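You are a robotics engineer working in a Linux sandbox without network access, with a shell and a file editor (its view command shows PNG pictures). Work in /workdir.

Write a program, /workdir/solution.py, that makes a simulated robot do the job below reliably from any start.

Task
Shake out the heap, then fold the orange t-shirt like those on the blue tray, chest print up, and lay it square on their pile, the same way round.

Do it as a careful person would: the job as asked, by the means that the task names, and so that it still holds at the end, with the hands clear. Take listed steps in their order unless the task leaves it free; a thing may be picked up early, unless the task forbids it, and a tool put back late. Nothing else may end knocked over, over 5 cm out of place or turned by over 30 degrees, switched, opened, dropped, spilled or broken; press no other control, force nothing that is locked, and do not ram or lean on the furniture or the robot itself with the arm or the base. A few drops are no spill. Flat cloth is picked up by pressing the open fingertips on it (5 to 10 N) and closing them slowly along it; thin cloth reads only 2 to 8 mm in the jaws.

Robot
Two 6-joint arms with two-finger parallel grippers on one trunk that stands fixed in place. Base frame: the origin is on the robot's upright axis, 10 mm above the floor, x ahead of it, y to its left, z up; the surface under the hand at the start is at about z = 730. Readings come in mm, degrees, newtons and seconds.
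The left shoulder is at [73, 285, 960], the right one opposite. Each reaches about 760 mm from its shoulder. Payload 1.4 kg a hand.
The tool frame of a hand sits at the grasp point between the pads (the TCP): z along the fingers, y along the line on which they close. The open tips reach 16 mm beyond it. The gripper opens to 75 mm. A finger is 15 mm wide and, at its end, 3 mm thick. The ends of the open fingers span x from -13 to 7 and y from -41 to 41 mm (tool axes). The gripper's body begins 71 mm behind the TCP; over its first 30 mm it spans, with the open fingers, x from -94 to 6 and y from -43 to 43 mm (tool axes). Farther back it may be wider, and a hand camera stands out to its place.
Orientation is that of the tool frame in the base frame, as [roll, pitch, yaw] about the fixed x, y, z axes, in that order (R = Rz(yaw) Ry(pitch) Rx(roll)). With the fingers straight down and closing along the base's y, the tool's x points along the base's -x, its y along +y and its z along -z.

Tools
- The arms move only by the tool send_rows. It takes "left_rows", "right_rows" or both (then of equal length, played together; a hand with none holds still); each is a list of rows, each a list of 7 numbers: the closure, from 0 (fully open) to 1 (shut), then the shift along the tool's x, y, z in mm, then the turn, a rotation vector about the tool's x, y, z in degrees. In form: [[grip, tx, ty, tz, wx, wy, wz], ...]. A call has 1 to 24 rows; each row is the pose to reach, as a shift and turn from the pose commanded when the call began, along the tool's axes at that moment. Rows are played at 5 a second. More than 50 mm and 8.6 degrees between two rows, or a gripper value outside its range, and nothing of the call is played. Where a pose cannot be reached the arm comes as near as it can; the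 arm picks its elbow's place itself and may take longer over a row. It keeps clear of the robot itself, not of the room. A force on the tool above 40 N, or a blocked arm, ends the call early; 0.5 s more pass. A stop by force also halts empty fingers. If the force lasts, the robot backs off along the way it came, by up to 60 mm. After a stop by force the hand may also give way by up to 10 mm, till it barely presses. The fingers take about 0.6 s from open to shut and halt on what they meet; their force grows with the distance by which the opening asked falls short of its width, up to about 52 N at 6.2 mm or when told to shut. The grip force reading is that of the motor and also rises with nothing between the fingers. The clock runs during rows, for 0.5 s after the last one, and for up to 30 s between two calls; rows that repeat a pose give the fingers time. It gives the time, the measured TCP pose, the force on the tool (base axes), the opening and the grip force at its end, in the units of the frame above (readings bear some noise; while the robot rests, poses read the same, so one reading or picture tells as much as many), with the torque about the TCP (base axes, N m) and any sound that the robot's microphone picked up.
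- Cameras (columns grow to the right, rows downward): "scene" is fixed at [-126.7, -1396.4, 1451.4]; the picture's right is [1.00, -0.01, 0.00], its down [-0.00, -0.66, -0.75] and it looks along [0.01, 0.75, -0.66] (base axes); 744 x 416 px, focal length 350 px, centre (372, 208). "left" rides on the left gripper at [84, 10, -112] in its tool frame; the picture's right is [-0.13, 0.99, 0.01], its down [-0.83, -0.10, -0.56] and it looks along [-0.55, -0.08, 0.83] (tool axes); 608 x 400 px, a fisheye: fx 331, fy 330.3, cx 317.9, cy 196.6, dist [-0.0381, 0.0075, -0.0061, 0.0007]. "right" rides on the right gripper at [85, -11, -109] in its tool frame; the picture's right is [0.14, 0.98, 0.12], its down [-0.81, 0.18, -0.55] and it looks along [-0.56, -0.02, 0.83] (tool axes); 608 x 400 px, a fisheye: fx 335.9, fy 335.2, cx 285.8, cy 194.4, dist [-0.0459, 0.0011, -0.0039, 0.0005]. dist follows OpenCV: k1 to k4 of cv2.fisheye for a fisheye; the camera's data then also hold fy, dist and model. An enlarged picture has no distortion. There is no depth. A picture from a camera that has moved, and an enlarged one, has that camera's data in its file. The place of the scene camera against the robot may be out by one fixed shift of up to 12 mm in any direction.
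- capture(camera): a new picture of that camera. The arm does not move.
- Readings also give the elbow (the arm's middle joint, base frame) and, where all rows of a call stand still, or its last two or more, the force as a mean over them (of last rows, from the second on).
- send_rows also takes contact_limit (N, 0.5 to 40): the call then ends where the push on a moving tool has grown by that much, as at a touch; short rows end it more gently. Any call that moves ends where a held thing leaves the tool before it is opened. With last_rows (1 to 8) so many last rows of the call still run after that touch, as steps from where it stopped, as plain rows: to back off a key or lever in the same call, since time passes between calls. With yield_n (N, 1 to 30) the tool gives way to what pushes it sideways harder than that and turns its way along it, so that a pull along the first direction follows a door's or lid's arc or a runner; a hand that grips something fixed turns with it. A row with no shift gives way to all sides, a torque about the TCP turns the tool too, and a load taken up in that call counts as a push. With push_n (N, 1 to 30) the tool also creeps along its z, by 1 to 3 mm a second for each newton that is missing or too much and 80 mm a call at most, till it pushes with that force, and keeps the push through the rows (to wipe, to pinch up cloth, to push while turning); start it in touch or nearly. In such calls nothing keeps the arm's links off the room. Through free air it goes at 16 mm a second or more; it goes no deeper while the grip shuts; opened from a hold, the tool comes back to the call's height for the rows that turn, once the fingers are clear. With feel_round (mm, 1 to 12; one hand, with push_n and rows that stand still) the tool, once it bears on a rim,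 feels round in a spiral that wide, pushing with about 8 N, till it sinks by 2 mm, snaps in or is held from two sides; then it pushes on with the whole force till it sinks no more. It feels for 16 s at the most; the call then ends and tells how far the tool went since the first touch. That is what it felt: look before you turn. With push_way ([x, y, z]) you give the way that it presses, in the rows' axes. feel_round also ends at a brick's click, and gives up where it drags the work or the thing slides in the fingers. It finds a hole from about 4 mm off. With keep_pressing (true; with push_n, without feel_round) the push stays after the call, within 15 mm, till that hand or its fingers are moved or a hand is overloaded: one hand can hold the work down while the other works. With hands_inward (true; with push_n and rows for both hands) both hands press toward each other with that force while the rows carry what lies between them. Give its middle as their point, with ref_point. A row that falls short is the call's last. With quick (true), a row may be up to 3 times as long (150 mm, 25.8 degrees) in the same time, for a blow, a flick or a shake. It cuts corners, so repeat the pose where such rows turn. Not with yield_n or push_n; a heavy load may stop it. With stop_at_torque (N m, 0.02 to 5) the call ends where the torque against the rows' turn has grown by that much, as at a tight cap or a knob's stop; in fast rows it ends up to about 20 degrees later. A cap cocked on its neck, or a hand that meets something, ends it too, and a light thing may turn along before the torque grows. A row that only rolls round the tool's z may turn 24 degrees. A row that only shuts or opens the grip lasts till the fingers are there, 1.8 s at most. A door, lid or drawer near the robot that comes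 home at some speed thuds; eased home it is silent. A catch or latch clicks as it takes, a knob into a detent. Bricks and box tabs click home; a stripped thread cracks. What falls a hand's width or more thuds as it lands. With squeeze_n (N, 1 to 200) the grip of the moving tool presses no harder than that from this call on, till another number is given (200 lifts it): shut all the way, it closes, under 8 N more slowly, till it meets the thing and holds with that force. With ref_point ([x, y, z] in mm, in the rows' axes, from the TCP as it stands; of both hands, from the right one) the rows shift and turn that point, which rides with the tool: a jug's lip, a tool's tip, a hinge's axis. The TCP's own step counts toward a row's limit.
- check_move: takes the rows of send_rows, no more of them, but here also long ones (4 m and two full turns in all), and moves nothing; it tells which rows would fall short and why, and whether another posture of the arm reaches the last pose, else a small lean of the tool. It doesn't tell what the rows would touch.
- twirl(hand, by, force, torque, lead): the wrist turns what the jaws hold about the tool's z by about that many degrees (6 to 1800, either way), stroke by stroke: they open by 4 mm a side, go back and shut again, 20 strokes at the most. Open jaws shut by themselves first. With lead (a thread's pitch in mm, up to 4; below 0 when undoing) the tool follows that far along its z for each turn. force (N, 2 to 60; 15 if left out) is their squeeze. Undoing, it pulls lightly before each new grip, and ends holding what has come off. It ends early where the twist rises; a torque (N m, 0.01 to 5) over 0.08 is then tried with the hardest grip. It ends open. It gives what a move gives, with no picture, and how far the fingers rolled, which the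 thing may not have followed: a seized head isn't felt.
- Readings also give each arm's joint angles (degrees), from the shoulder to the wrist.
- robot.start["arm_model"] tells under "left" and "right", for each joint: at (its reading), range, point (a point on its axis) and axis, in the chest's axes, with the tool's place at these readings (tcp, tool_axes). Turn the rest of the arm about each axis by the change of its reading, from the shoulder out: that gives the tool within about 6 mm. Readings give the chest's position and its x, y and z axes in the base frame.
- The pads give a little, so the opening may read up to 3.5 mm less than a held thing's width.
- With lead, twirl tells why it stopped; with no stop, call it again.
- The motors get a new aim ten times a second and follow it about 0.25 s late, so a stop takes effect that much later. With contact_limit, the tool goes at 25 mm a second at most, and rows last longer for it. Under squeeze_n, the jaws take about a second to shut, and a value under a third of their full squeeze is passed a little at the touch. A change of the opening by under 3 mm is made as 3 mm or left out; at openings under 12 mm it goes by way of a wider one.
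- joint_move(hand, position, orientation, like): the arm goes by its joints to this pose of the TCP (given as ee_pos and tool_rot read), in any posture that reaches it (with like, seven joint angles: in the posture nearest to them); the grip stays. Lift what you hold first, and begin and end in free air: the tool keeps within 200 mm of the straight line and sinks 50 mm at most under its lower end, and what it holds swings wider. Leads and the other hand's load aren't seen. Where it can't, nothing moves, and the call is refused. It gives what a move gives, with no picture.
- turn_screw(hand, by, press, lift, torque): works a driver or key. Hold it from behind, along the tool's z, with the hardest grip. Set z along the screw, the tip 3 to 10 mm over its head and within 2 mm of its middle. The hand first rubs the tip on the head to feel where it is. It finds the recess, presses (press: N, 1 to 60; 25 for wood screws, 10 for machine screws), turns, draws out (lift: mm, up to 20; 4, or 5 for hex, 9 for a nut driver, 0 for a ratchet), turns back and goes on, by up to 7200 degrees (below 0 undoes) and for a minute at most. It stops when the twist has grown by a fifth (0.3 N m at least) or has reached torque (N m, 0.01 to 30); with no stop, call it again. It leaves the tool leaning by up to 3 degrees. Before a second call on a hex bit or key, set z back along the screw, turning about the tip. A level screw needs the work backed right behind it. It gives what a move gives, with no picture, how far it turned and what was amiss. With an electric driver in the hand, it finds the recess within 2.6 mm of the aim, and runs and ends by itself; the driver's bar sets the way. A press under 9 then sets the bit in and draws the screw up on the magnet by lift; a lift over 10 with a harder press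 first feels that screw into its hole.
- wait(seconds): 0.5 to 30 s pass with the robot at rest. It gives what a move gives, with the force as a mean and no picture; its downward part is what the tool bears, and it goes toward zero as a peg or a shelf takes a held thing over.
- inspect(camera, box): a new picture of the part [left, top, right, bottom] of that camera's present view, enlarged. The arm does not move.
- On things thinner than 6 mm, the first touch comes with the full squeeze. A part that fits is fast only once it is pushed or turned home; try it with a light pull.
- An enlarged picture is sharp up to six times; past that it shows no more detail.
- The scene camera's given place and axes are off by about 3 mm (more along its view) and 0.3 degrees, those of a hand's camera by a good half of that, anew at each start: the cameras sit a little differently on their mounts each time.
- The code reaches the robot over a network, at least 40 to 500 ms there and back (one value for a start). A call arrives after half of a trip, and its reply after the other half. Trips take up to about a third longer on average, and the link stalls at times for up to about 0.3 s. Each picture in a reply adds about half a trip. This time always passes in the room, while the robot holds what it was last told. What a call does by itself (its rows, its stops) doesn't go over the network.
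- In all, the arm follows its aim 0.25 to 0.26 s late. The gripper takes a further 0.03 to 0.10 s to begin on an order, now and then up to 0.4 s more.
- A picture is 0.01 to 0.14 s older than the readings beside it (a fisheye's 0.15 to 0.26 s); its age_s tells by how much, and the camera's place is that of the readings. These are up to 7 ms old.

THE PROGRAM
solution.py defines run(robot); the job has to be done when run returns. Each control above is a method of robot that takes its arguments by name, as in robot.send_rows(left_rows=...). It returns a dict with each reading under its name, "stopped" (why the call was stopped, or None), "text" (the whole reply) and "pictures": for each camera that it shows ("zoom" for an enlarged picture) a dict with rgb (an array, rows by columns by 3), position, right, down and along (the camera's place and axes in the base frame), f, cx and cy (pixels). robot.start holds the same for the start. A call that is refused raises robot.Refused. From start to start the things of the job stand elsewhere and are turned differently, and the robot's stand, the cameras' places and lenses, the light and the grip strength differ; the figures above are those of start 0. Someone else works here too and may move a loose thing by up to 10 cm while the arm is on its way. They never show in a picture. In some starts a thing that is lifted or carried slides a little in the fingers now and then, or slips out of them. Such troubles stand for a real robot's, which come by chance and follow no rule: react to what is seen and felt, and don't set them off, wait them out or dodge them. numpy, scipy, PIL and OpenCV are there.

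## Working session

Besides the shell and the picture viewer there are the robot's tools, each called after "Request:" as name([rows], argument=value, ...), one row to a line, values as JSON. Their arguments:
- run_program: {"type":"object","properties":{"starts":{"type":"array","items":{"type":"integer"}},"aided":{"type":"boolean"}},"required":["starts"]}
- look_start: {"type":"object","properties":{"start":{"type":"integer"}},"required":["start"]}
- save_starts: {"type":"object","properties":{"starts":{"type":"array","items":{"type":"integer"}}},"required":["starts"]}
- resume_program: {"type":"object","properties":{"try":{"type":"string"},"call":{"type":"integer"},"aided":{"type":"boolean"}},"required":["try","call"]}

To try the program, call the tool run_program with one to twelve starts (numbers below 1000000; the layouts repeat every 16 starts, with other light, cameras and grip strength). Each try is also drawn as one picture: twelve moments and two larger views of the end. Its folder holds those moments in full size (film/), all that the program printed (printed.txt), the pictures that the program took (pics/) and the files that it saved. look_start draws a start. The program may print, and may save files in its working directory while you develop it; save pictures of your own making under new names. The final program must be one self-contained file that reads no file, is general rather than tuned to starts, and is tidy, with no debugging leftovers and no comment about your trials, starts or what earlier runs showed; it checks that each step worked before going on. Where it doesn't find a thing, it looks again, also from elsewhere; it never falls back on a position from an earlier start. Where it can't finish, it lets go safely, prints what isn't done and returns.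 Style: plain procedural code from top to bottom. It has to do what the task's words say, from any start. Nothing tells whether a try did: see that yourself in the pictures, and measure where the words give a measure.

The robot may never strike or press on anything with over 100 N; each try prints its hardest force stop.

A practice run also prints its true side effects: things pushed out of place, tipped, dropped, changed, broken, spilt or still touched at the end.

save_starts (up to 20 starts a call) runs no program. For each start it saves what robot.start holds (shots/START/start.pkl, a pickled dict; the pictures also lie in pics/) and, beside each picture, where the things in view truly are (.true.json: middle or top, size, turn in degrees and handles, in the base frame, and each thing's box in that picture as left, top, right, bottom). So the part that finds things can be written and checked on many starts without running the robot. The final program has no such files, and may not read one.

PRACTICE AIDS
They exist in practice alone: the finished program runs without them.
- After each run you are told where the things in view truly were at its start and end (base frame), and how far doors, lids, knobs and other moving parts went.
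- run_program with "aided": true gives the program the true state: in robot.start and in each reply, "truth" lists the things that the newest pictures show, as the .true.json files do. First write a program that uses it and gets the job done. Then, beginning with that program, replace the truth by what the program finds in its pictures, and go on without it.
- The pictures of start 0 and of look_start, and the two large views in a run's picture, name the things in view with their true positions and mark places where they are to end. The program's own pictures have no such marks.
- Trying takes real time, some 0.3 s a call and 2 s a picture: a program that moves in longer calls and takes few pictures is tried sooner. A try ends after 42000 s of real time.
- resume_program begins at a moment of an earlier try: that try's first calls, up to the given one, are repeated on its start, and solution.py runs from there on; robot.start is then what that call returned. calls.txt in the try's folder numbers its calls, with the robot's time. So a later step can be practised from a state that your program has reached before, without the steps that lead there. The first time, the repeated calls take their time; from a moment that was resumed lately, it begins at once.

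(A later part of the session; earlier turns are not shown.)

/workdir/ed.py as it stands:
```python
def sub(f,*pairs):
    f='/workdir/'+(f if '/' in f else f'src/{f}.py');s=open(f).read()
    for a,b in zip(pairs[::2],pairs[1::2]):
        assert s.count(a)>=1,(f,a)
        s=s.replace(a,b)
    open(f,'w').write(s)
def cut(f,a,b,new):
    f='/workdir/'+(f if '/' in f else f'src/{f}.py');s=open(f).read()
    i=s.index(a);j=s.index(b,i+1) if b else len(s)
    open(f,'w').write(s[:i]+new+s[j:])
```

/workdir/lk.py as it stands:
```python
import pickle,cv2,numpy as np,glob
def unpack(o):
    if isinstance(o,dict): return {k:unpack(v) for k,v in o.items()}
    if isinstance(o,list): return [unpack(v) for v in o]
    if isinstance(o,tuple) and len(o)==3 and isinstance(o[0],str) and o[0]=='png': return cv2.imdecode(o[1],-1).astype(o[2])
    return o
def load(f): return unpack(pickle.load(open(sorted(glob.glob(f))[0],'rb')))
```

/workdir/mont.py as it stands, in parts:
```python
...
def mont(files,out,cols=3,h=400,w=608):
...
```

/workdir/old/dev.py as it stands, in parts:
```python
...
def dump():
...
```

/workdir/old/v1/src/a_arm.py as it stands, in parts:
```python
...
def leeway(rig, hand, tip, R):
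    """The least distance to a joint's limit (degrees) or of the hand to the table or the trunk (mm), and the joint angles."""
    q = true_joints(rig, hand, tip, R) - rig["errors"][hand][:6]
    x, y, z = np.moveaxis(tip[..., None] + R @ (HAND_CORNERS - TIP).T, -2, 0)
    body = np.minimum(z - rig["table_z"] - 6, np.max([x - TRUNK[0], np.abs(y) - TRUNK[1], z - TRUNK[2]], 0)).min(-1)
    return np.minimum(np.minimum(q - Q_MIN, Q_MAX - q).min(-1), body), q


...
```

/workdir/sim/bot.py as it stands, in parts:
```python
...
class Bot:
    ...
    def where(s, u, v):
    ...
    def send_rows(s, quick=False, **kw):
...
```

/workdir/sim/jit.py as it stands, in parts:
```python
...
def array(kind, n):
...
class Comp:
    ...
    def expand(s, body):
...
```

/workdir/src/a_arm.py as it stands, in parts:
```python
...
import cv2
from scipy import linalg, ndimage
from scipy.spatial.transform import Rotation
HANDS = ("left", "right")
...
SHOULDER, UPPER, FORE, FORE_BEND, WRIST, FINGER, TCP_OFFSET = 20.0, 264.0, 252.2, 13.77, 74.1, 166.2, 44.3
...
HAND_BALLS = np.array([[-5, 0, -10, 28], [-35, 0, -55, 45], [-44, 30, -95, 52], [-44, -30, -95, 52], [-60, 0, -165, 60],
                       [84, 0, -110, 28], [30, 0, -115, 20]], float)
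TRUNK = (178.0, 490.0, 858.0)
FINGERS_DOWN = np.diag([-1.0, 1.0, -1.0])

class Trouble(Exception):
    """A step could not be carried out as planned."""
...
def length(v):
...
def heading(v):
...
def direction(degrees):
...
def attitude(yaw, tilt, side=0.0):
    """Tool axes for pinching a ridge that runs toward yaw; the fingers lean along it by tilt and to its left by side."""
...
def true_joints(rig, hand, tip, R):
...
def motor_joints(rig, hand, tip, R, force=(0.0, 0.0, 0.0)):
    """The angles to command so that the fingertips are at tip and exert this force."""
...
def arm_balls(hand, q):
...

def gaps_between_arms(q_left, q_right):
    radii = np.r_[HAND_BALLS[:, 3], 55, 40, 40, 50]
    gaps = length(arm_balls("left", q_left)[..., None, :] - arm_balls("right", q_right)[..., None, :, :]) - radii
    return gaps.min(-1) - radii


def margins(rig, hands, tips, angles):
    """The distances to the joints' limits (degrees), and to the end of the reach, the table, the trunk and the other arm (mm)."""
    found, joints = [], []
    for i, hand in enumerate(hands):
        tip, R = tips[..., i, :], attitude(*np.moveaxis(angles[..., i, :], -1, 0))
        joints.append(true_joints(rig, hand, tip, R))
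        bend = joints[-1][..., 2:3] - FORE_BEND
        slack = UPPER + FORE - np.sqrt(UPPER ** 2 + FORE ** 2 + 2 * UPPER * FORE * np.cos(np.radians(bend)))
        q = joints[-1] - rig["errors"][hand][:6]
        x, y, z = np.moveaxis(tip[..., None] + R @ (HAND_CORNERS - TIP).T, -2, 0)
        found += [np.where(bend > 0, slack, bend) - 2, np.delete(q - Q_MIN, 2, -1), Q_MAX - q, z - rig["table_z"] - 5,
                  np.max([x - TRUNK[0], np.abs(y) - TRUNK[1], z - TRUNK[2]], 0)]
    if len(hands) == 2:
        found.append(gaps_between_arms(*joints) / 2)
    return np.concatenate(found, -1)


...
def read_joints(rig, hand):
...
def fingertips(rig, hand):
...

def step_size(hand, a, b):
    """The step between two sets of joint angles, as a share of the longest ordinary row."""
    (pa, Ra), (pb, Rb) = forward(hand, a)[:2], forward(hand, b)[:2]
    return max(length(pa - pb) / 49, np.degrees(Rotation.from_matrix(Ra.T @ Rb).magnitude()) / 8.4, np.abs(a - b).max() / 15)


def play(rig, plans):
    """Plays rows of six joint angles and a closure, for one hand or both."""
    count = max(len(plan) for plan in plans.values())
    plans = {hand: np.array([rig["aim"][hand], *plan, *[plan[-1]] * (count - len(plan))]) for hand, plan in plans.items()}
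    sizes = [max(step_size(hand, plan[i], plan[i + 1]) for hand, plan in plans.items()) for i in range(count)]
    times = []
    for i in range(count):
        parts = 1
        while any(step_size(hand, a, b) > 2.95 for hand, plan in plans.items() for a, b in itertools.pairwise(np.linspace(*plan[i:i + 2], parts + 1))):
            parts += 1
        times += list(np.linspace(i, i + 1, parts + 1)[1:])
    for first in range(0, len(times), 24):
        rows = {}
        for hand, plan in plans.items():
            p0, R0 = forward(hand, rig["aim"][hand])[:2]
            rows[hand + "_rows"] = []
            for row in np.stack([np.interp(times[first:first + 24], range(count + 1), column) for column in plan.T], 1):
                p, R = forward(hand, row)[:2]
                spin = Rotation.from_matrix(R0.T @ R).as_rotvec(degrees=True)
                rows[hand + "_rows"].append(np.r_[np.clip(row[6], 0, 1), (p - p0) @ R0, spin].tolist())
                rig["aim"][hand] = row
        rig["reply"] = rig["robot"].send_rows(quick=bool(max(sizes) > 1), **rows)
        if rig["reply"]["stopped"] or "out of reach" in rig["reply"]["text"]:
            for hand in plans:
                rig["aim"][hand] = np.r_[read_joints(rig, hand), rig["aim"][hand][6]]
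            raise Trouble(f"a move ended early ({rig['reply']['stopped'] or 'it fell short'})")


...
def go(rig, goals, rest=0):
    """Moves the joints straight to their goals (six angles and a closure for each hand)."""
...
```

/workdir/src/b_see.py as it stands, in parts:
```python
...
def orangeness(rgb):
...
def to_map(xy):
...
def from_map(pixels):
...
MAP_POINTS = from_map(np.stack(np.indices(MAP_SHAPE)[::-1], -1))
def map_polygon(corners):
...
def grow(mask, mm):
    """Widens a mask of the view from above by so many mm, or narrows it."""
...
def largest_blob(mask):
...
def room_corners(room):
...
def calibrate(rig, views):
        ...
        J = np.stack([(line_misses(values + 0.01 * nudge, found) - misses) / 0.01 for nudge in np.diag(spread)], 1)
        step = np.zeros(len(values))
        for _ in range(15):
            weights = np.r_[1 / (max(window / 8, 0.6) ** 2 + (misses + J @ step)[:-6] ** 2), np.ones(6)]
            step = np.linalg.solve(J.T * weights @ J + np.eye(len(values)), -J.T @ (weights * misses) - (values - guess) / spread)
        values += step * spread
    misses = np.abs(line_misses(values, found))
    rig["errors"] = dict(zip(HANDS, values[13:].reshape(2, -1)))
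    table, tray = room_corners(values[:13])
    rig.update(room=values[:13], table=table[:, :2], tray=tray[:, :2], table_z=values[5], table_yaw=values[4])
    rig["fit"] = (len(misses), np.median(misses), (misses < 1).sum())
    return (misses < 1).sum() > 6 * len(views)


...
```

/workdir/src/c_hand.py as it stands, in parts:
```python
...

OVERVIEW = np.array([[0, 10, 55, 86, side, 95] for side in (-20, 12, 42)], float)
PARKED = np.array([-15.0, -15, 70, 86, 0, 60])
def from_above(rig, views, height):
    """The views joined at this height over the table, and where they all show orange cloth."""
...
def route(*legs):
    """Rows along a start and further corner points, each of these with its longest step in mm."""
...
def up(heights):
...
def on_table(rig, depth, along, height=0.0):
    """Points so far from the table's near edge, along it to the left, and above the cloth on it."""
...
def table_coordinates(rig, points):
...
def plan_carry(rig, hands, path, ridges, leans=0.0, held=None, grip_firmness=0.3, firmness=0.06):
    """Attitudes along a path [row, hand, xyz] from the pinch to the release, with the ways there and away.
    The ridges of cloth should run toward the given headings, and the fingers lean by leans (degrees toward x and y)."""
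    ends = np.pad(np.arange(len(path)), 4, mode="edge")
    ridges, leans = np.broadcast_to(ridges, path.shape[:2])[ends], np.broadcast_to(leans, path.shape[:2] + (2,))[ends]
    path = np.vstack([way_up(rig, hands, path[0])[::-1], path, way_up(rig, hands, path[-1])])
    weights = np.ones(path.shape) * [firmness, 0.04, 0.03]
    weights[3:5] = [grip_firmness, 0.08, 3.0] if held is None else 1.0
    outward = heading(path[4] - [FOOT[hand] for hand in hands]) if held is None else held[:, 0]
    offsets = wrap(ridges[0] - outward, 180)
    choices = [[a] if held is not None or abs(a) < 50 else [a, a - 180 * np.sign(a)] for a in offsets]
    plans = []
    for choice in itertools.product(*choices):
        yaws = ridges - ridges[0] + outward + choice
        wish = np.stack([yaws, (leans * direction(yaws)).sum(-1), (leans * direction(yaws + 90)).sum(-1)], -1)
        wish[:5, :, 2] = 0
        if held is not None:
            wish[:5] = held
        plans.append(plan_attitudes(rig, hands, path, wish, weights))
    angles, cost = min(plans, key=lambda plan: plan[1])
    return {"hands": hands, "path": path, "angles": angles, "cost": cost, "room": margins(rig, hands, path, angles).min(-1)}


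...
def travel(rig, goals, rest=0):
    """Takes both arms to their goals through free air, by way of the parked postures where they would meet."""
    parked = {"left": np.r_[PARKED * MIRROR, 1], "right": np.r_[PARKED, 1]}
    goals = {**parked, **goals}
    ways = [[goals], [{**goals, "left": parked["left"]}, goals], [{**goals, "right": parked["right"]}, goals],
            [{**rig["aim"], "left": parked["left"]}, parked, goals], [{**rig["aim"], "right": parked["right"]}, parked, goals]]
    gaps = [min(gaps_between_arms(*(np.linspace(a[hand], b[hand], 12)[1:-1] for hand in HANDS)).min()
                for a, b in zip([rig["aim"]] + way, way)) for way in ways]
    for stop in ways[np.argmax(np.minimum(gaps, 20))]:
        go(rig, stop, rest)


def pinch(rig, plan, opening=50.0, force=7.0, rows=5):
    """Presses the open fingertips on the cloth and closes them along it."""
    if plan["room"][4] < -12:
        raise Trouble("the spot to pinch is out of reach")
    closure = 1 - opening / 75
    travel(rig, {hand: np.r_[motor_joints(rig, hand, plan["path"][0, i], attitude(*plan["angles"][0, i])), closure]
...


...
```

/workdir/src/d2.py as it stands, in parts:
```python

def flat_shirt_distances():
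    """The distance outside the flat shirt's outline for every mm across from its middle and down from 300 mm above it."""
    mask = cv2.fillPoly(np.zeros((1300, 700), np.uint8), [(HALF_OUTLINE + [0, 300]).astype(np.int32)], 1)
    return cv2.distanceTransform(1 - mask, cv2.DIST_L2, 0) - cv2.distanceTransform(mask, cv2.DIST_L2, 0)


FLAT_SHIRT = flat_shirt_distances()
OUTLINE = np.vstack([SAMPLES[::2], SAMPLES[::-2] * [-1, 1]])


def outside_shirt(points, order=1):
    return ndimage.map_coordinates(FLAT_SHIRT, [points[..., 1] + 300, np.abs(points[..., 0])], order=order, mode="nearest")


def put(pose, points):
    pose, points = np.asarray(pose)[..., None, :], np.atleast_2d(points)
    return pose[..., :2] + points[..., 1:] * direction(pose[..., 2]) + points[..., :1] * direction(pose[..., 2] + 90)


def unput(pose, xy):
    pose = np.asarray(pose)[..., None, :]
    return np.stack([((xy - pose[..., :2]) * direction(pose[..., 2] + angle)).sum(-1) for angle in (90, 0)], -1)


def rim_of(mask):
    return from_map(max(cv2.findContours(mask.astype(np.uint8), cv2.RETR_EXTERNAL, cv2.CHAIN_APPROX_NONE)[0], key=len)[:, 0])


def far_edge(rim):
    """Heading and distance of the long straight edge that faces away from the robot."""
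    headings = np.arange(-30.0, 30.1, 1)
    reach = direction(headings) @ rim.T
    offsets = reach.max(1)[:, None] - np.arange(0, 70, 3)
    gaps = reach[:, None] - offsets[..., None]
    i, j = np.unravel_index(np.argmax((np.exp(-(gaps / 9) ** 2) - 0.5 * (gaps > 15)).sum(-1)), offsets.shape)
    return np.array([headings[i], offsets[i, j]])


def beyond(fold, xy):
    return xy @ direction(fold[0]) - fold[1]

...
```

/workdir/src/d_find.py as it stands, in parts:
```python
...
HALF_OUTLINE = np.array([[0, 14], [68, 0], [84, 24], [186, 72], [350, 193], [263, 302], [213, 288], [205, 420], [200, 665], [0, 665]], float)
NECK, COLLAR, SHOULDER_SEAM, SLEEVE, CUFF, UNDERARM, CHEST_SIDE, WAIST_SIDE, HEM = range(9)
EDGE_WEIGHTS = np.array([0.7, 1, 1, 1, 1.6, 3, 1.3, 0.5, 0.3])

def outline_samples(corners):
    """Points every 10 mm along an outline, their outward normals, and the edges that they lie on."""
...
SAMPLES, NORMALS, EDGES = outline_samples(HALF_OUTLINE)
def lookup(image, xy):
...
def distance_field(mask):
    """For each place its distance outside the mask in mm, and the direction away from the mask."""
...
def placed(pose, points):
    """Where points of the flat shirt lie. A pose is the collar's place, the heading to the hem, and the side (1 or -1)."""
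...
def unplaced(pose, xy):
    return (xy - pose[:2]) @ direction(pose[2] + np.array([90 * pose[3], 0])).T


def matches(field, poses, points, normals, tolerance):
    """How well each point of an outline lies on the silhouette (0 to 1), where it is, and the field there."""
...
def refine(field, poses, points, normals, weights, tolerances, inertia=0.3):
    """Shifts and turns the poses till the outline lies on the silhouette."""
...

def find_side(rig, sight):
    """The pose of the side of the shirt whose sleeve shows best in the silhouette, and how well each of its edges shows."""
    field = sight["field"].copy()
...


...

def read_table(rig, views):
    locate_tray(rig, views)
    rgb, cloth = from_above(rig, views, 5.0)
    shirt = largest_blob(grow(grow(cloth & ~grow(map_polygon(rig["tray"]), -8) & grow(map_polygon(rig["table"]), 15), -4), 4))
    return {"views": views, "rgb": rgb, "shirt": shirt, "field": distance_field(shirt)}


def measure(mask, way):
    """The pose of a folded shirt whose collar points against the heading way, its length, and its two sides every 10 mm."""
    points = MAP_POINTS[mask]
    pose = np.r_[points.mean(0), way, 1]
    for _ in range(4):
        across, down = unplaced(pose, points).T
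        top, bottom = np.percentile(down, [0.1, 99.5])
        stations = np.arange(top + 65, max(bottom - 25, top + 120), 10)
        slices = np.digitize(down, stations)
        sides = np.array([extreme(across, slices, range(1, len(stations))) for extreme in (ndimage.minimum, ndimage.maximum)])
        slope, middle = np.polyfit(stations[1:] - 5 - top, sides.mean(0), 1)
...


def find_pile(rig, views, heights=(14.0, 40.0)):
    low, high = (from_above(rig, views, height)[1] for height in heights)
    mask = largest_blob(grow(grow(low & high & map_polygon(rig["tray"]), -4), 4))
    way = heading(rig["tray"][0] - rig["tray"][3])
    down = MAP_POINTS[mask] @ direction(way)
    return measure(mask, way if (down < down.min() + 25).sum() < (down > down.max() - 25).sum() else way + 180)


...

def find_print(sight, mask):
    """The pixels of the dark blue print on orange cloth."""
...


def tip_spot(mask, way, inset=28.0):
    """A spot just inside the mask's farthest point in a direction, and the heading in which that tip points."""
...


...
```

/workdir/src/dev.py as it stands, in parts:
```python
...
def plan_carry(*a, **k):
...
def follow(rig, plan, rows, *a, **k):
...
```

```bash
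cd /workdir && python3 - <<'E'
from ed import *
sub('a_arm','from scipy import linalg, ndimage','from scipy import linalg, ndimage, optimize',
'TRUNK = (178.0, 490.0, 858.0)\n','''BALL_RADII = np.r_[HAND_BALLS[:, 3], 55, 40, 40, 50]
# Front, half width and top of the trunk; front, half width and underside of the head.
TRUNK, HEAD = (178.0, 490.0, 858.0), (50.0, 110.0, 1380.0)
''',
'''def gaps_between_arms(q_left, q_right):
    radii = np.r_[HAND_BALLS[:, 3], 55, 40, 40, 50]
    gaps = length(arm_balls("left", q_left)[..., None, :] - arm_balls("right", q_right)[..., None, :, :]) - radii
    return gaps.min(-1) - radii
''','''def gaps_between_arms(left_balls, right_balls):
    return (length(left_balls[..., None, :] - right_balls[..., None, :, :]) - BALL_RADII).min(-1) - BALL_RADII
''',
'''    """The distances to the joints' limits (degrees), and to the end of the reach, the table, the trunk and the other arm (mm)."""
    found, joints = [], []''','''    """The distances to the joints' limits (degrees), and to the end of the reach, the table and the robot itself (mm)."""
    found, balls = [], []''',
'''        joints.append(true_joints(rig, hand, tip, R))
        bend = joints[-1][..., 2:3] - FORE_BEND
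''','''        q = true_joints(rig, hand, tip, R)
        balls.append(arm_balls(hand, q))
        bend = q[..., 2:3] - FORE_BEND
''','q = joints[-1] - rig','q = q - rig',
'''    if len(hands) == 2:
        found.append(gaps_between_arms(*joints) / 2)''','''        x, y, z = np.moveaxis(balls[-1], -1, 0)
        found.append((np.max([x - HEAD[0], np.abs(y) - HEAD[1], HEAD[2] - z], 0) - BALL_RADII) / 2)
    if len(hands) == 2:
        found.append(gaps_between_arms(*balls) / 2)''',
'''def step_size(''','''def hold_still(rig):
    """Commands both hands to where they are, so that later rows start from a known pose."""
    for hand in HANDS:
        reply = rig["reply"]
        rig["aim"][hand] = np.r_[read_joints(rig, hand), rig["aim"][hand][6]]
        try:
            rig["reply"] = rig["robot"].joint_move(hand=hand, position=list(reply[hand + "_ee_pos"]),
                                                   orientation=list(reply[hand + "_tool_rot"]), like=list(reply[hand + "_joint angles"]))
        except rig["robot"].Refused:
            pass


def step_size(''',
'''        rig["reply"] = rig["robot"].send_rows(quick=bool(max(sizes) > 1), **rows)
        if rig["reply"]["stopped"] or "out of reach" in rig["reply"]["text"]:
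            for hand in plans:
                rig["aim"][hand] = np.r_[read_joints(rig, hand), rig["aim"][hand][6]]
            raise Trouble(f"a move ended early ({rig['reply']['stopped'] or 'it fell short'})")
''','''        reply = rig["reply"] = rig["robot"].send_rows(quick=bool(max(sizes) > 1), **rows)
        if reply["stopped"] or "out of reach" in reply["text"]:
            for hand in plans:
                width = reply[hand + "_grip_width"]
                rig["aim"][hand][6] = 1 if width < 20 else 1 - width / 75
            hold_still(rig)
            raise Trouble(f"a move ended early ({reply['stopped'] or 'it fell short'})")
''')
sub('c_hand','OVERVIEW = np.array([[0, 10, 55, 86, side, 95] for side in (-20, 12, 42)], float)',
'OVERVIEW = np.array([[15, 25, 42, 86, -30, -95], [0, 25, 42, 86, 42, 95], [-15, 25, 42, 86, 10, 95], [-15, -5, 70, 86, 0, 95]], float)',
'''    angles, cost = min(plans, key=lambda plan: plan[1])
    return {"hands": hands, "path": path, "angles": angles, "cost": cost, "room": margins(rig, hands, path, angles).min(-1)}
''','''    angles = min(plans, key=lambda plan: plan[1])[0]
    if margins(rig, hands, path, angles).min() < -8:
        raise Trouble("the hands cannot go the way that is needed")
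    return {"hands": hands, "path": path, "angles": angles}
''',
'gaps_between_arms(*(np.linspace(a[hand], b[hand], 12)[1:-1] for hand in HANDS))','gaps_between_arms(*(arm_balls(hand, np.linspace(a[hand], b[hand], 12)[1:-1]) for hand in HANDS))')
cut('c_hand','def pinch(',None,'''def approach(rig, plan, closure):
    travel(rig, {hand: np.r_[motor_joints(rig, hand, plan["path"][0, i], attitude(*plan["angles"][0, i])), closure]
                 for i, hand in enumerate(plan["hands"])})


def holds(rig, hand):
    return rig["aim"][hand][6] == 1 and rig["reply"][hand + "_grip_width"] > 0.8


def pinch(rig, plan, opening=50.0, force=7.0, rows=4):
    """Presses the open fingertips on the cloth and closes them along it."""
    closure = 1 - opening / 75
    approach(rig, plan, closure)
    pushes = force * np.r_[0, 0, 0, 0, 0.5, 1, np.linspace(1.05, 0.9, rows), 0.9]
    closures = np.r_[np.full(5, closure), np.linspace(closure, 0.8, rows + 1), 1]
    follow(rig, plan, [1, 2, 3] + [4] * (rows + 4), closures, forces=up(-pushes))
    if not all(holds(rig, hand) for hand in plan["hands"]):
        raise Trouble("the fingers caught nothing")


def set_down(rig, plan, first=5, opening=36.0):
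    """Follows the rest of a plan, lets go at its end and lifts the hands clear."""
    rows = list(range(first, len(plan["path"]) - 4))
    follow(rig, plan, rows + [-5, -5, -5, -4, -3, -2, -1], [1] * (len(rows) + 1) + [1 - opening / 75] * 6,
           up([0] * len(rows) + [0, 1, 3, 0, 0, 0, 0]))


def let_go_safely(rig):
    """Opens the hands; cloth that is in the air is first lowered onto the free part of the table."""
    for _ in range(3):
        try:
            heights = {hand: fingertips(rig, hand)[2] - rig["table_z"] for hand in HANDS}
            bearer = [hand for hand in HANDS if holds(rig, hand) and heights[hand] > 40][-1:]
            go(rig, {hand: np.r_[rig["aim"][hand][:6], 1 if hand in bearer else 0.55] for hand in HANDS}, rest=1)
            go(rig, {hand: rig["aim"][hand] - np.eye(7)[1] * 20 * (heights[hand] < 250) for hand in HANDS})
            if bearer:
                plan = plan_carry(rig, bearer, route(on_table(rig, 170, [-120], 640), (on_table(rig, 260, [-170], 90), 70)), 0.0)
                approach(rig, plan, 1)
                set_down(rig, plan, 4)
            return
        except Trouble as trouble:
            print("While letting go:", trouble)
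''')
cut('d_find','def find_side(','def read_table(','''def flat_shirt_distances():
    """The distance outside the flat shirt's outline for every mm across from its middle and down from 300 mm above it."""
    mask = cv2.fillPoly(np.zeros((1300, 700), np.uint8), [(HALF_OUTLINE + [0, 300]).astype(np.int32)], 1)
    return cv2.distanceTransform(1 - mask, cv2.DIST_L2, 0) - cv2.distanceTransform(mask, cv2.DIST_L2, 0)


FLAT_SHIRT = flat_shirt_distances()


def outside_shirt(points, order=1):
    return ndimage.map_coordinates(FLAT_SHIRT, [points[..., 1] + 300, np.abs(points[..., 0])], order=order, mode="nearest")


def far_edge(rim):
    """Heading and distance of the long straight edge that faces away from the robot."""
    headings = np.arange(-30.0, 30.1, 1)
    reach = direction(headings) @ rim.T
    offsets = reach.max(1)[:, None] - np.arange(0, 70, 3)
    gaps = reach[:, None] - offsets[..., None]
    i, j = np.unravel_index(np.argmax((np.exp(-(gaps / 9) ** 2) - 0.5 * (gaps > 15)).sum(-1)), offsets.shape)
    return np.array([headings[i], offsets[i, j]])


def beyond(fold, xy):
    return xy @ direction(fold[0]) - fold[1]


def mirrored(fold, xy):
    return xy - 2 * beyond(fold, xy)[..., None] * direction(fold[0])


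def misfits(rig, sight, rim, pose, fold, outline, order=1):
    """How far the silhouette's rim lies from that of a shirt with one fold, and how far this sticks out of the silhouette.
    Both count less near the ends by which the shirt was held."""
    off_rim = np.maximum(np.minimum(*(outside_shirt(unplaced(pose, xy), order) for xy in (rim, mirrored(fold, rim)))), beyond(fold, rim))
    xy = placed(pose, outline)
    xy = np.where(beyond(fold, xy)[..., None] > 0, mirrored(fold, xy), xy)
    seen = on_table(rig, *np.moveaxis(np.maximum(table_coordinates(rig, xy), [8, rig["room"][2] + 8]), -1, 0))[..., :2]
    outside = ndimage.map_coordinates(sight["field"][..., 0], np.moveaxis(to_map(seen), -1, 0)[::-1], order=order, mode="nearest")
    weights = [np.clip(np.minimum(*(length(points - end) for end in sight["ends"])) / 200, 0.25, 1) for points in (rim, xy)]
    return np.concatenate([weights[0] * off_rim, weights[1] * np.maximum(outside - 0.3 * length(seen - xy), 0)], -1)


def fit_shirt(rig, sight):
    """Explains the silhouette as the flat shirt with one fold along the far edge.
    Returns the poses of its two halves and the share of the silhouette that fits."""
    rim, fold = sight["rim"], sight["fold"]
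    grid = np.meshgrid(fold[0] + np.arange(90, 271, 7.5), np.arange(-340, 321, 20), np.arange(-140, 141, 20))
    turns, depths, shifts = (values.ravel() for values in grid)
    along = direction(fold[0] + 90)
    middles = np.outer(fold[1] - depths, direction(fold[0])) + np.outer(sight["ends"].mean(0) @ along + shifts, along)
    poses = np.c_[middles - 320 * direction(turns), turns, np.ones(len(turns))]
    outline = np.vstack([SAMPLES[::2], SAMPLES[::2] * [-1, 1]])
    costs = np.log1p((misfits(rig, sight, rim[::4], poses, fold, outline[::3], 0) / 20) ** 2).sum(-1)
    fits = []
    for _ in range(6):
        start = poses[np.argmin(costs)]
        costs[length((poses - start) * [1, 1, 5, 0]) < 90] = np.inf
        fits.append(optimize.least_squares(lambda x: misfits(rig, sight, rim, np.r_[x[:3], 1], x[3:], outline), np.r_[start[:3], fold],
                                           x_scale=[5, 5, 1, 1, 5], loss="cauchy", f_scale=10, max_nfev=25, diff_step=1e-4))
    best = min(fits, key=lambda fit: fit.cost)
    pose, fold = best.x[:3], best.x[3:]
    return np.array([[*pose, 1], [*mirrored(fold, pose[:2]), 2 * fold[0] + 180 - pose[2], -1]]), (np.abs(best.fun) < 14).mean()


def fit_side(rig, sight, pose):
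    """The pose that fits one side of the shirt best, and how well each of its edges shows in the silhouette."""
    field, top = sight["field"].copy(), grow(map_polygon(rig["table"]), -6)
    field[~top, 1:] = 0
    pose = refine(field, pose, SAMPLES, NORMALS, EDGE_WEIGHTS[EDGES], (20, 15, 12, 10, 8, 8))
    match, xy, _ = matches(field, pose, SAMPLES, NORMALS, 14)
    return pose, ndimage.mean(np.where(lookup(top, xy), match, 0.6), EDGES, range(len(EDGE_WEIGHTS)))


def locate_tray(rig, views):
    """Brings the tray's pose up to date, by the place where its outline has blue inside and none outside."""
    rgb = from_above(rig, views, rig["room"][12])[0]
    blueness = np.log(cv2.blur(rgb, (2, 2)) + 6.0) @ [-0.6, -0.4, 1.0]
    region = grow(map_polygon(tray_corners(rig)), 120) & map_polygon(rig["table"]) & rgb.any(-1) & (orangeness(rgb) < 0.1)
    blue = np.interp(blueness, np.percentile(blueness[region], [60, 95]), [-1, 1]) * (orangeness(rgb) < 0.1) * rgb.any(-1)
    points, normals, _ = outline_samples(unplaced(rig["tray"], tray_corners(rig))[[0, 1, 2, 3, 0]])
    for step, count in ((10.0, 12), (3.0, 5), (1.0, 4)):
        field, steps = ndimage.gaussian_filter(blue, max(step / 4, 1)), np.arange(-count, count + 1) * step
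        poses = rig["tray"] + np.stack(np.meshgrid(steps, steps, steps / 3.5, 0), -1).reshape(-1, 4)
        inner, outer = (lookup(field, placed(poses, points + out * (1 + 0.8 * step) * normals)) for out in (-1, 1))
        rig["tray"] = poses[np.argmax((inner - outer).sum(-1))]


''')
sub('d_find','EDGE_WEIGHTS = np.array([0.7, 1, 1, 1, 1.6, 3, 1.3, 0.5, 0.3])','EDGE_WEIGHTS = np.array([1, 2, 1, 0.3, 0.3, 0.5, 1, 1, 0.2])',
'''    return (xy - pose[:2]) @ direction(pose[2] + np.array([90 * pose[3], 0])).T
''','''    pose = np.asarray(pose)[..., None, :]
    return np.stack([((xy - pose[..., :2]) * direction(pose[..., 2] + angle * pose[..., 3])).sum(-1) for angle in (90, 0)], -1)


def tray_corners(rig):
    return placed(rig["tray"], np.array([[-1, -1], [1, -1], [1, 1], [-1, 1]]) * rig["room"][10:12] / 2)
''')
cut('d_find','def read_table(','def measure(','''def read_table(rig, views):
    """The loose shirt's silhouette, the part of it that can be pinched, its rim, its far edge and the ends of that."""
    locate_tray(rig, views)
    rgb, cloth = from_above(rig, views, 7.0)
    table, tray = map_polygon(rig["table"]), map_polygon(tray_corners(rig))
    shirt = largest_blob(grow(grow(cloth & ~grow(tray, -4) & grow(table, 15), -4), 4))
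    free = grow(shirt, -10 * min(rig["misses"], 4)) & grow(table, -5) & ~grow(tray, 5)
    if free.sum() < 100:
        raise Trouble("the loose shirt is not in sight")
    rim = from_map(max(cv2.findContours(shirt.astype(np.uint8), cv2.RETR_EXTERNAL, cv2.CHAIN_APPROX_NONE)[0], key=len)[::5, 0])
    rim = rim[lookup(grow(table, -8), rim)]
    fold = far_edge(rim)
    ends = rim[np.argmax(rim @ direction(fold[0] + np.array([65, -65])).T, 0)]
    return {"views": views, "rgb": rgb, "shirt": shirt, "free": free, "field": distance_field(shirt), "rim": rim, "fold": fold, "ends": ends}


''')
sub('d_find','''map_polygon(rig["tray"]), -4), 4))
    way = heading(rig["tray"][0] - rig["tray"][3])
''','''map_polygon(tray_corners(rig)), -4), 4))
    way = rig["tray"][2]
''')
sub('b_see','''    table, tray = room_corners(values[:13])
    rig.update(room=values[:13], table=table[:, :2], tray=tray[:, :2], table_z''','''    rig.update(room=values[:13], table=room_corners(values[:13])[0][:, :2], tray=np.r_[values[7:10], 1], table_z''',
'''    rig["fit"] = (len(misses), np.median(misses), (misses < 1).sum())
''','')
E
rm src/d2.py
cat > prog.py <<'E'
import types,numpy as np
from lk import *
np.set_printoptions(precision=0,suppress=True,linewidth=200)
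S=types.ModuleType('S')
for p in 'a_arm b_see c_hand d_find e_unfold f_fold'.split():exec(compile(open(f'/workdir/src/{p}.py').read(),p,'exec'),S.__dict__)
def rig_of(d):
    r=load(d+'/k*_rig.pkl');r['misses']=0;r['tray']=np.r_[r['room'][7:10],1];return r
E
cat > t8.py <<'E'
# cache real sights; check the tray's location
from prog import *
import re,sys,time
out=[]
for d in sorted(glob.glob('runs/008_start*'))+['runs/006_start0','runs/006_start1']:
    rig=rig_of(d);fs=sorted(glob.glob(d+'/k*.pkl'));E=[]
    for a,b,f in zip(fs,fs[1:],fs[2:]):
        if 'snap' in f:continue
        k=load(f)
        try:s=S.read_table(rig,k['views']);del s['views']
        except S.Trouble:s=None
        t=k['truth'].get('shirt tray')
        if t:E.append(rig['tray'][:3]-[*t['centre'][:2],t['yaw']+90])
        if s and 'taut' in a and 'snap' in b and s['shirt'].sum()>9000:out.append((f[5:8]+':'+re.search(r'start(\d+)/k(\d+)',f).expand(r'\1:\2'),{k:v for k,v in rig.items() if k!='reply'},s,k['truth']['orange t-shirt']))
    print(d,np.mean(E,0),np.abs(E-np.mean(E,0)).max(0))
pickle.dump(out,open('v/lays.pkl','wb'))
E
cat > t9.py <<'E'
from prog import *
import time
from mont import mont
ims=[]
for name,rig,s,t in pickle.load(open('v/lays.pkl','rb')):
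    t0=time.time();H,share=S.fit_shirt(rig,s);pr=S.find_print(s,s['shirt'])
    im=s['rgb'][...,::-1].copy();im[pr]=255
    for h in H:
        p=S.placed(h,np.vstack([S.SAMPLES,S.SAMPLES*[-1,1]]))
        for q in p[S.beyond(s['fold'],p)<10]:cv2.circle(im,S.to_map(q).astype(int),1,(0,255,0),-1)
    im=im[130:480,240:700].copy();cv2.putText(im,f'{name} {share:.2f} {pr.sum()} {time.time()-t0:.1f}s',(3,18),0,.7,(0,255,255),2);ims.append(im)
mont(ims,'v/m.jpg',6,228,300)
E
export OMP_NUM_THREADS=1; python3 t8.py && python3 t9.py
```

```text
runs/008_start0 [ 0. -5. -1.] [1. 2. 1.]
runs/008_start1 [-2. -3.  1.] [1. 1. 0.]
runs/008_start3 [ 3. -3.  0.] [0. 1. 0.]
runs/008_start4 [-1. -3. -0.] [1. 2. 0.]
runs/008_start6 [-4. -1.  0.] [0. 1. 1.]
runs/008_start9 [ 2. -4. -0.] [1. 2. 1.]
runs/006_start0 [ 0. -6. -1.] [1. 1. 0.]
runs/006_start1 [-3. -2.  1.] [0. 1. 0.]
```

View /workdir/v/m.jpg

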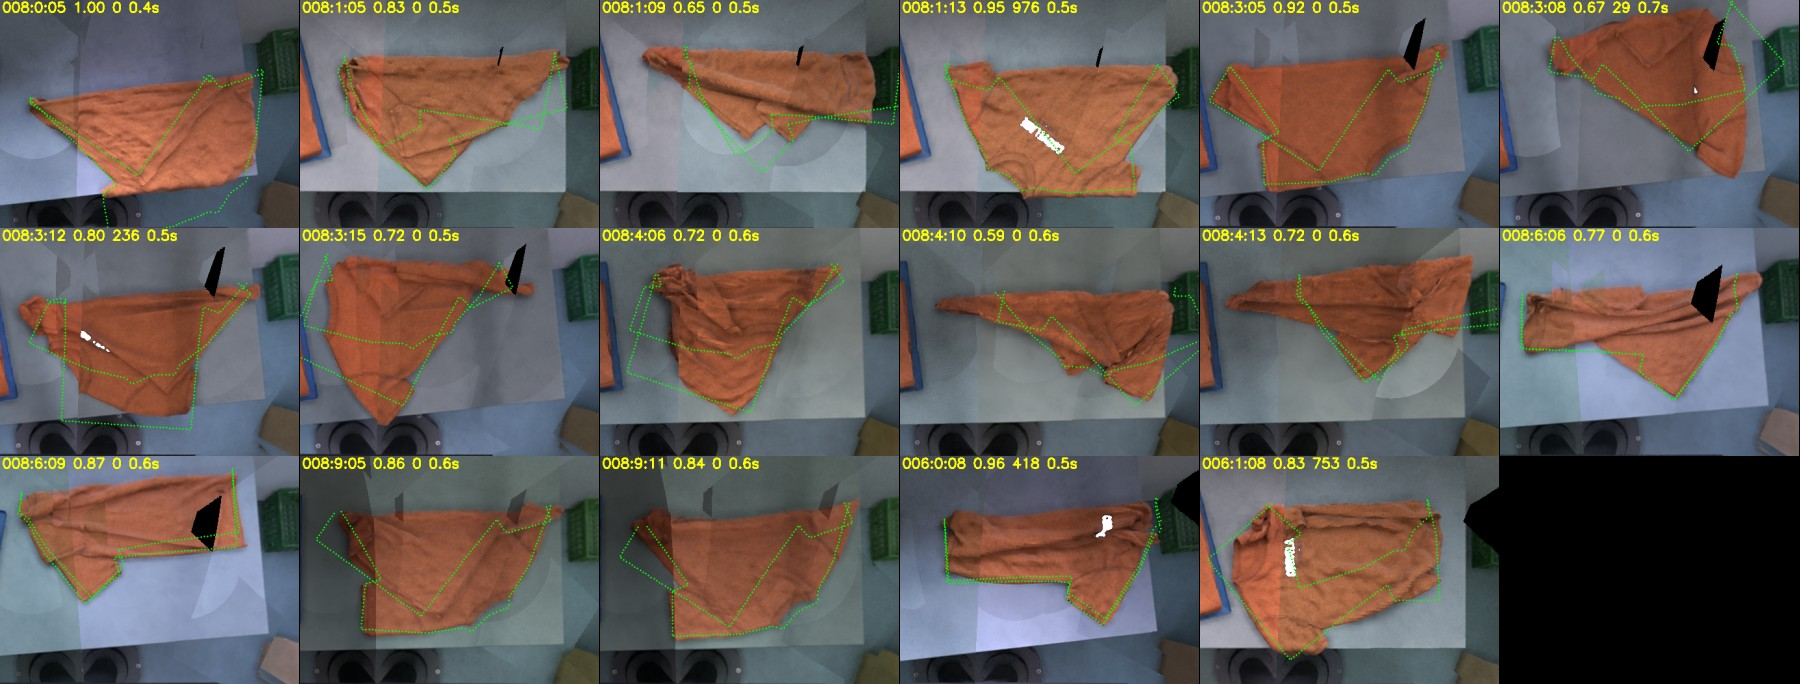

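```bash
cd /workdir && python3 - <<'E'
from ed import *
cut('d_find','def misfits(','def fit_shirt(','''def trust(sight, points):
    """Cloth lies less flat near the ends by which it was held."""
    return np.clip(np.minimum(*(length(points - end) for end in sight["ends"])) / 200, 0.25, 1)


def misfits(rig, sight, rim, pose, fold, outline, order=1):
    """For a shirt with one fold: how far off the silhouette's rim and the print lie, and how far the shirt sticks out of the silhouette."""
    off_rim = np.maximum(np.minimum(*(outside_shirt(unplaced(pose, xy), order) for xy in (rim, mirrored(fold, rim)))), beyond(fold, rim))
    ink = sight["print"][60::max(len(sight["print"]) // max(len(rim) // 15, 1), 15)]
    off_print = np.minimum(*(outside_print(unplaced(pose, xy)) for xy in (ink, mirrored(fold, ink))))
    xy = placed(pose, outline)
    xy = np.where(beyond(fold, xy)[..., None] > 0, mirrored(fold, xy), xy)
    seen = on_table(rig, *np.moveaxis(np.maximum(table_coordinates(rig, xy), [8, rig["room"][2] + 8]), -1, 0))[..., :2]
    outside = ndimage.map_coordinates(sight["field"][..., 0], np.moveaxis(to_map(seen), -1, 0)[::-1], order=order, mode="nearest")
    return np.concatenate([trust(sight, rim) * off_rim, off_print, trust(sight, xy) * np.maximum(outside - 0.3 * length(seen - xy), 0)], -1)


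''')
sub('d_find','def far_edge(','''def outside_print(points):
    return length(np.maximum(np.abs(points - PRINT_MIDDLE) - PRINT_SIZE / 2, 0))


def far_edge(''','EDGE_WEIGHTS =','PRINT_MIDDLE, PRINT_SIZE = np.array([0.0, 200.0]), np.array([160.0, 60.0])\nEDGE_WEIGHTS =',
'''    return {"views": views, "rgb": rgb, "shirt": shirt, "free": free, "field": distance_field(shirt), "rim": rim, "fold": fold, "ends": ends}''',
'''    return {"views": views, "rgb": rgb, "shirt": shirt, "free": free, "field": distance_field(shirt), "rim": rim, "fold": fold, "ends": ends,
            "print": find_print(rgb, shirt)}''',
'''    return np.array([[*pose, 1], [*mirrored(fold, pose[:2]), 2 * fold[0] + 180 - pose[2], -1]]), (np.abs(best.fun) < 14).mean()''',
'''    share = np.average(np.abs(best.fun[:len(rim)]) < 14 * trust(sight, rim), weights=trust(sight, rim) ** 2 * (beyond(fold, rim) < -30) + 1e-6)
    return np.array([[*pose, 1], [*mirrored(fold, pose[:2]), 2 * fold[0] + 180 - pose[2], -1]]), share - (best.fun[len(rim):] > 14).mean()''')
cut('d_find','def find_print(','def tip_spot','')
sub('d_find','def read_table(','''def find_print(rgb, mask):
    """The points of the dark blue print on orange cloth."""
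    tint = cv2.GaussianBlur(orangeness(rgb), (0, 0), 0.7)
    return MAP_POINTS[grow(mask & rgb.any(-1), -10) & (tint < 0.62 * np.median(tint[mask]))]


def read_table(''')
sub('./t9.py',"pr=S.find_print(s,s['shirt'])","pr=S.to_map(s['print']).astype(int)","im[pr]=255","im[pr[:,1],pr[:,0]]=255","pr.sum()","len(pr)")
E
export OMP_NUM_THREADS=1; python3 - <<'E'
from prog import *
L=pickle.load(open('v/lays.pkl','rb'))
for n,r,s,t in L:s['print']=S.find_print(s['rgb'],s['shirt'])
pickle.dump(L,open('v/lays.pkl','wb'))
E
python3 t9.py
```

```text
(no output)
```

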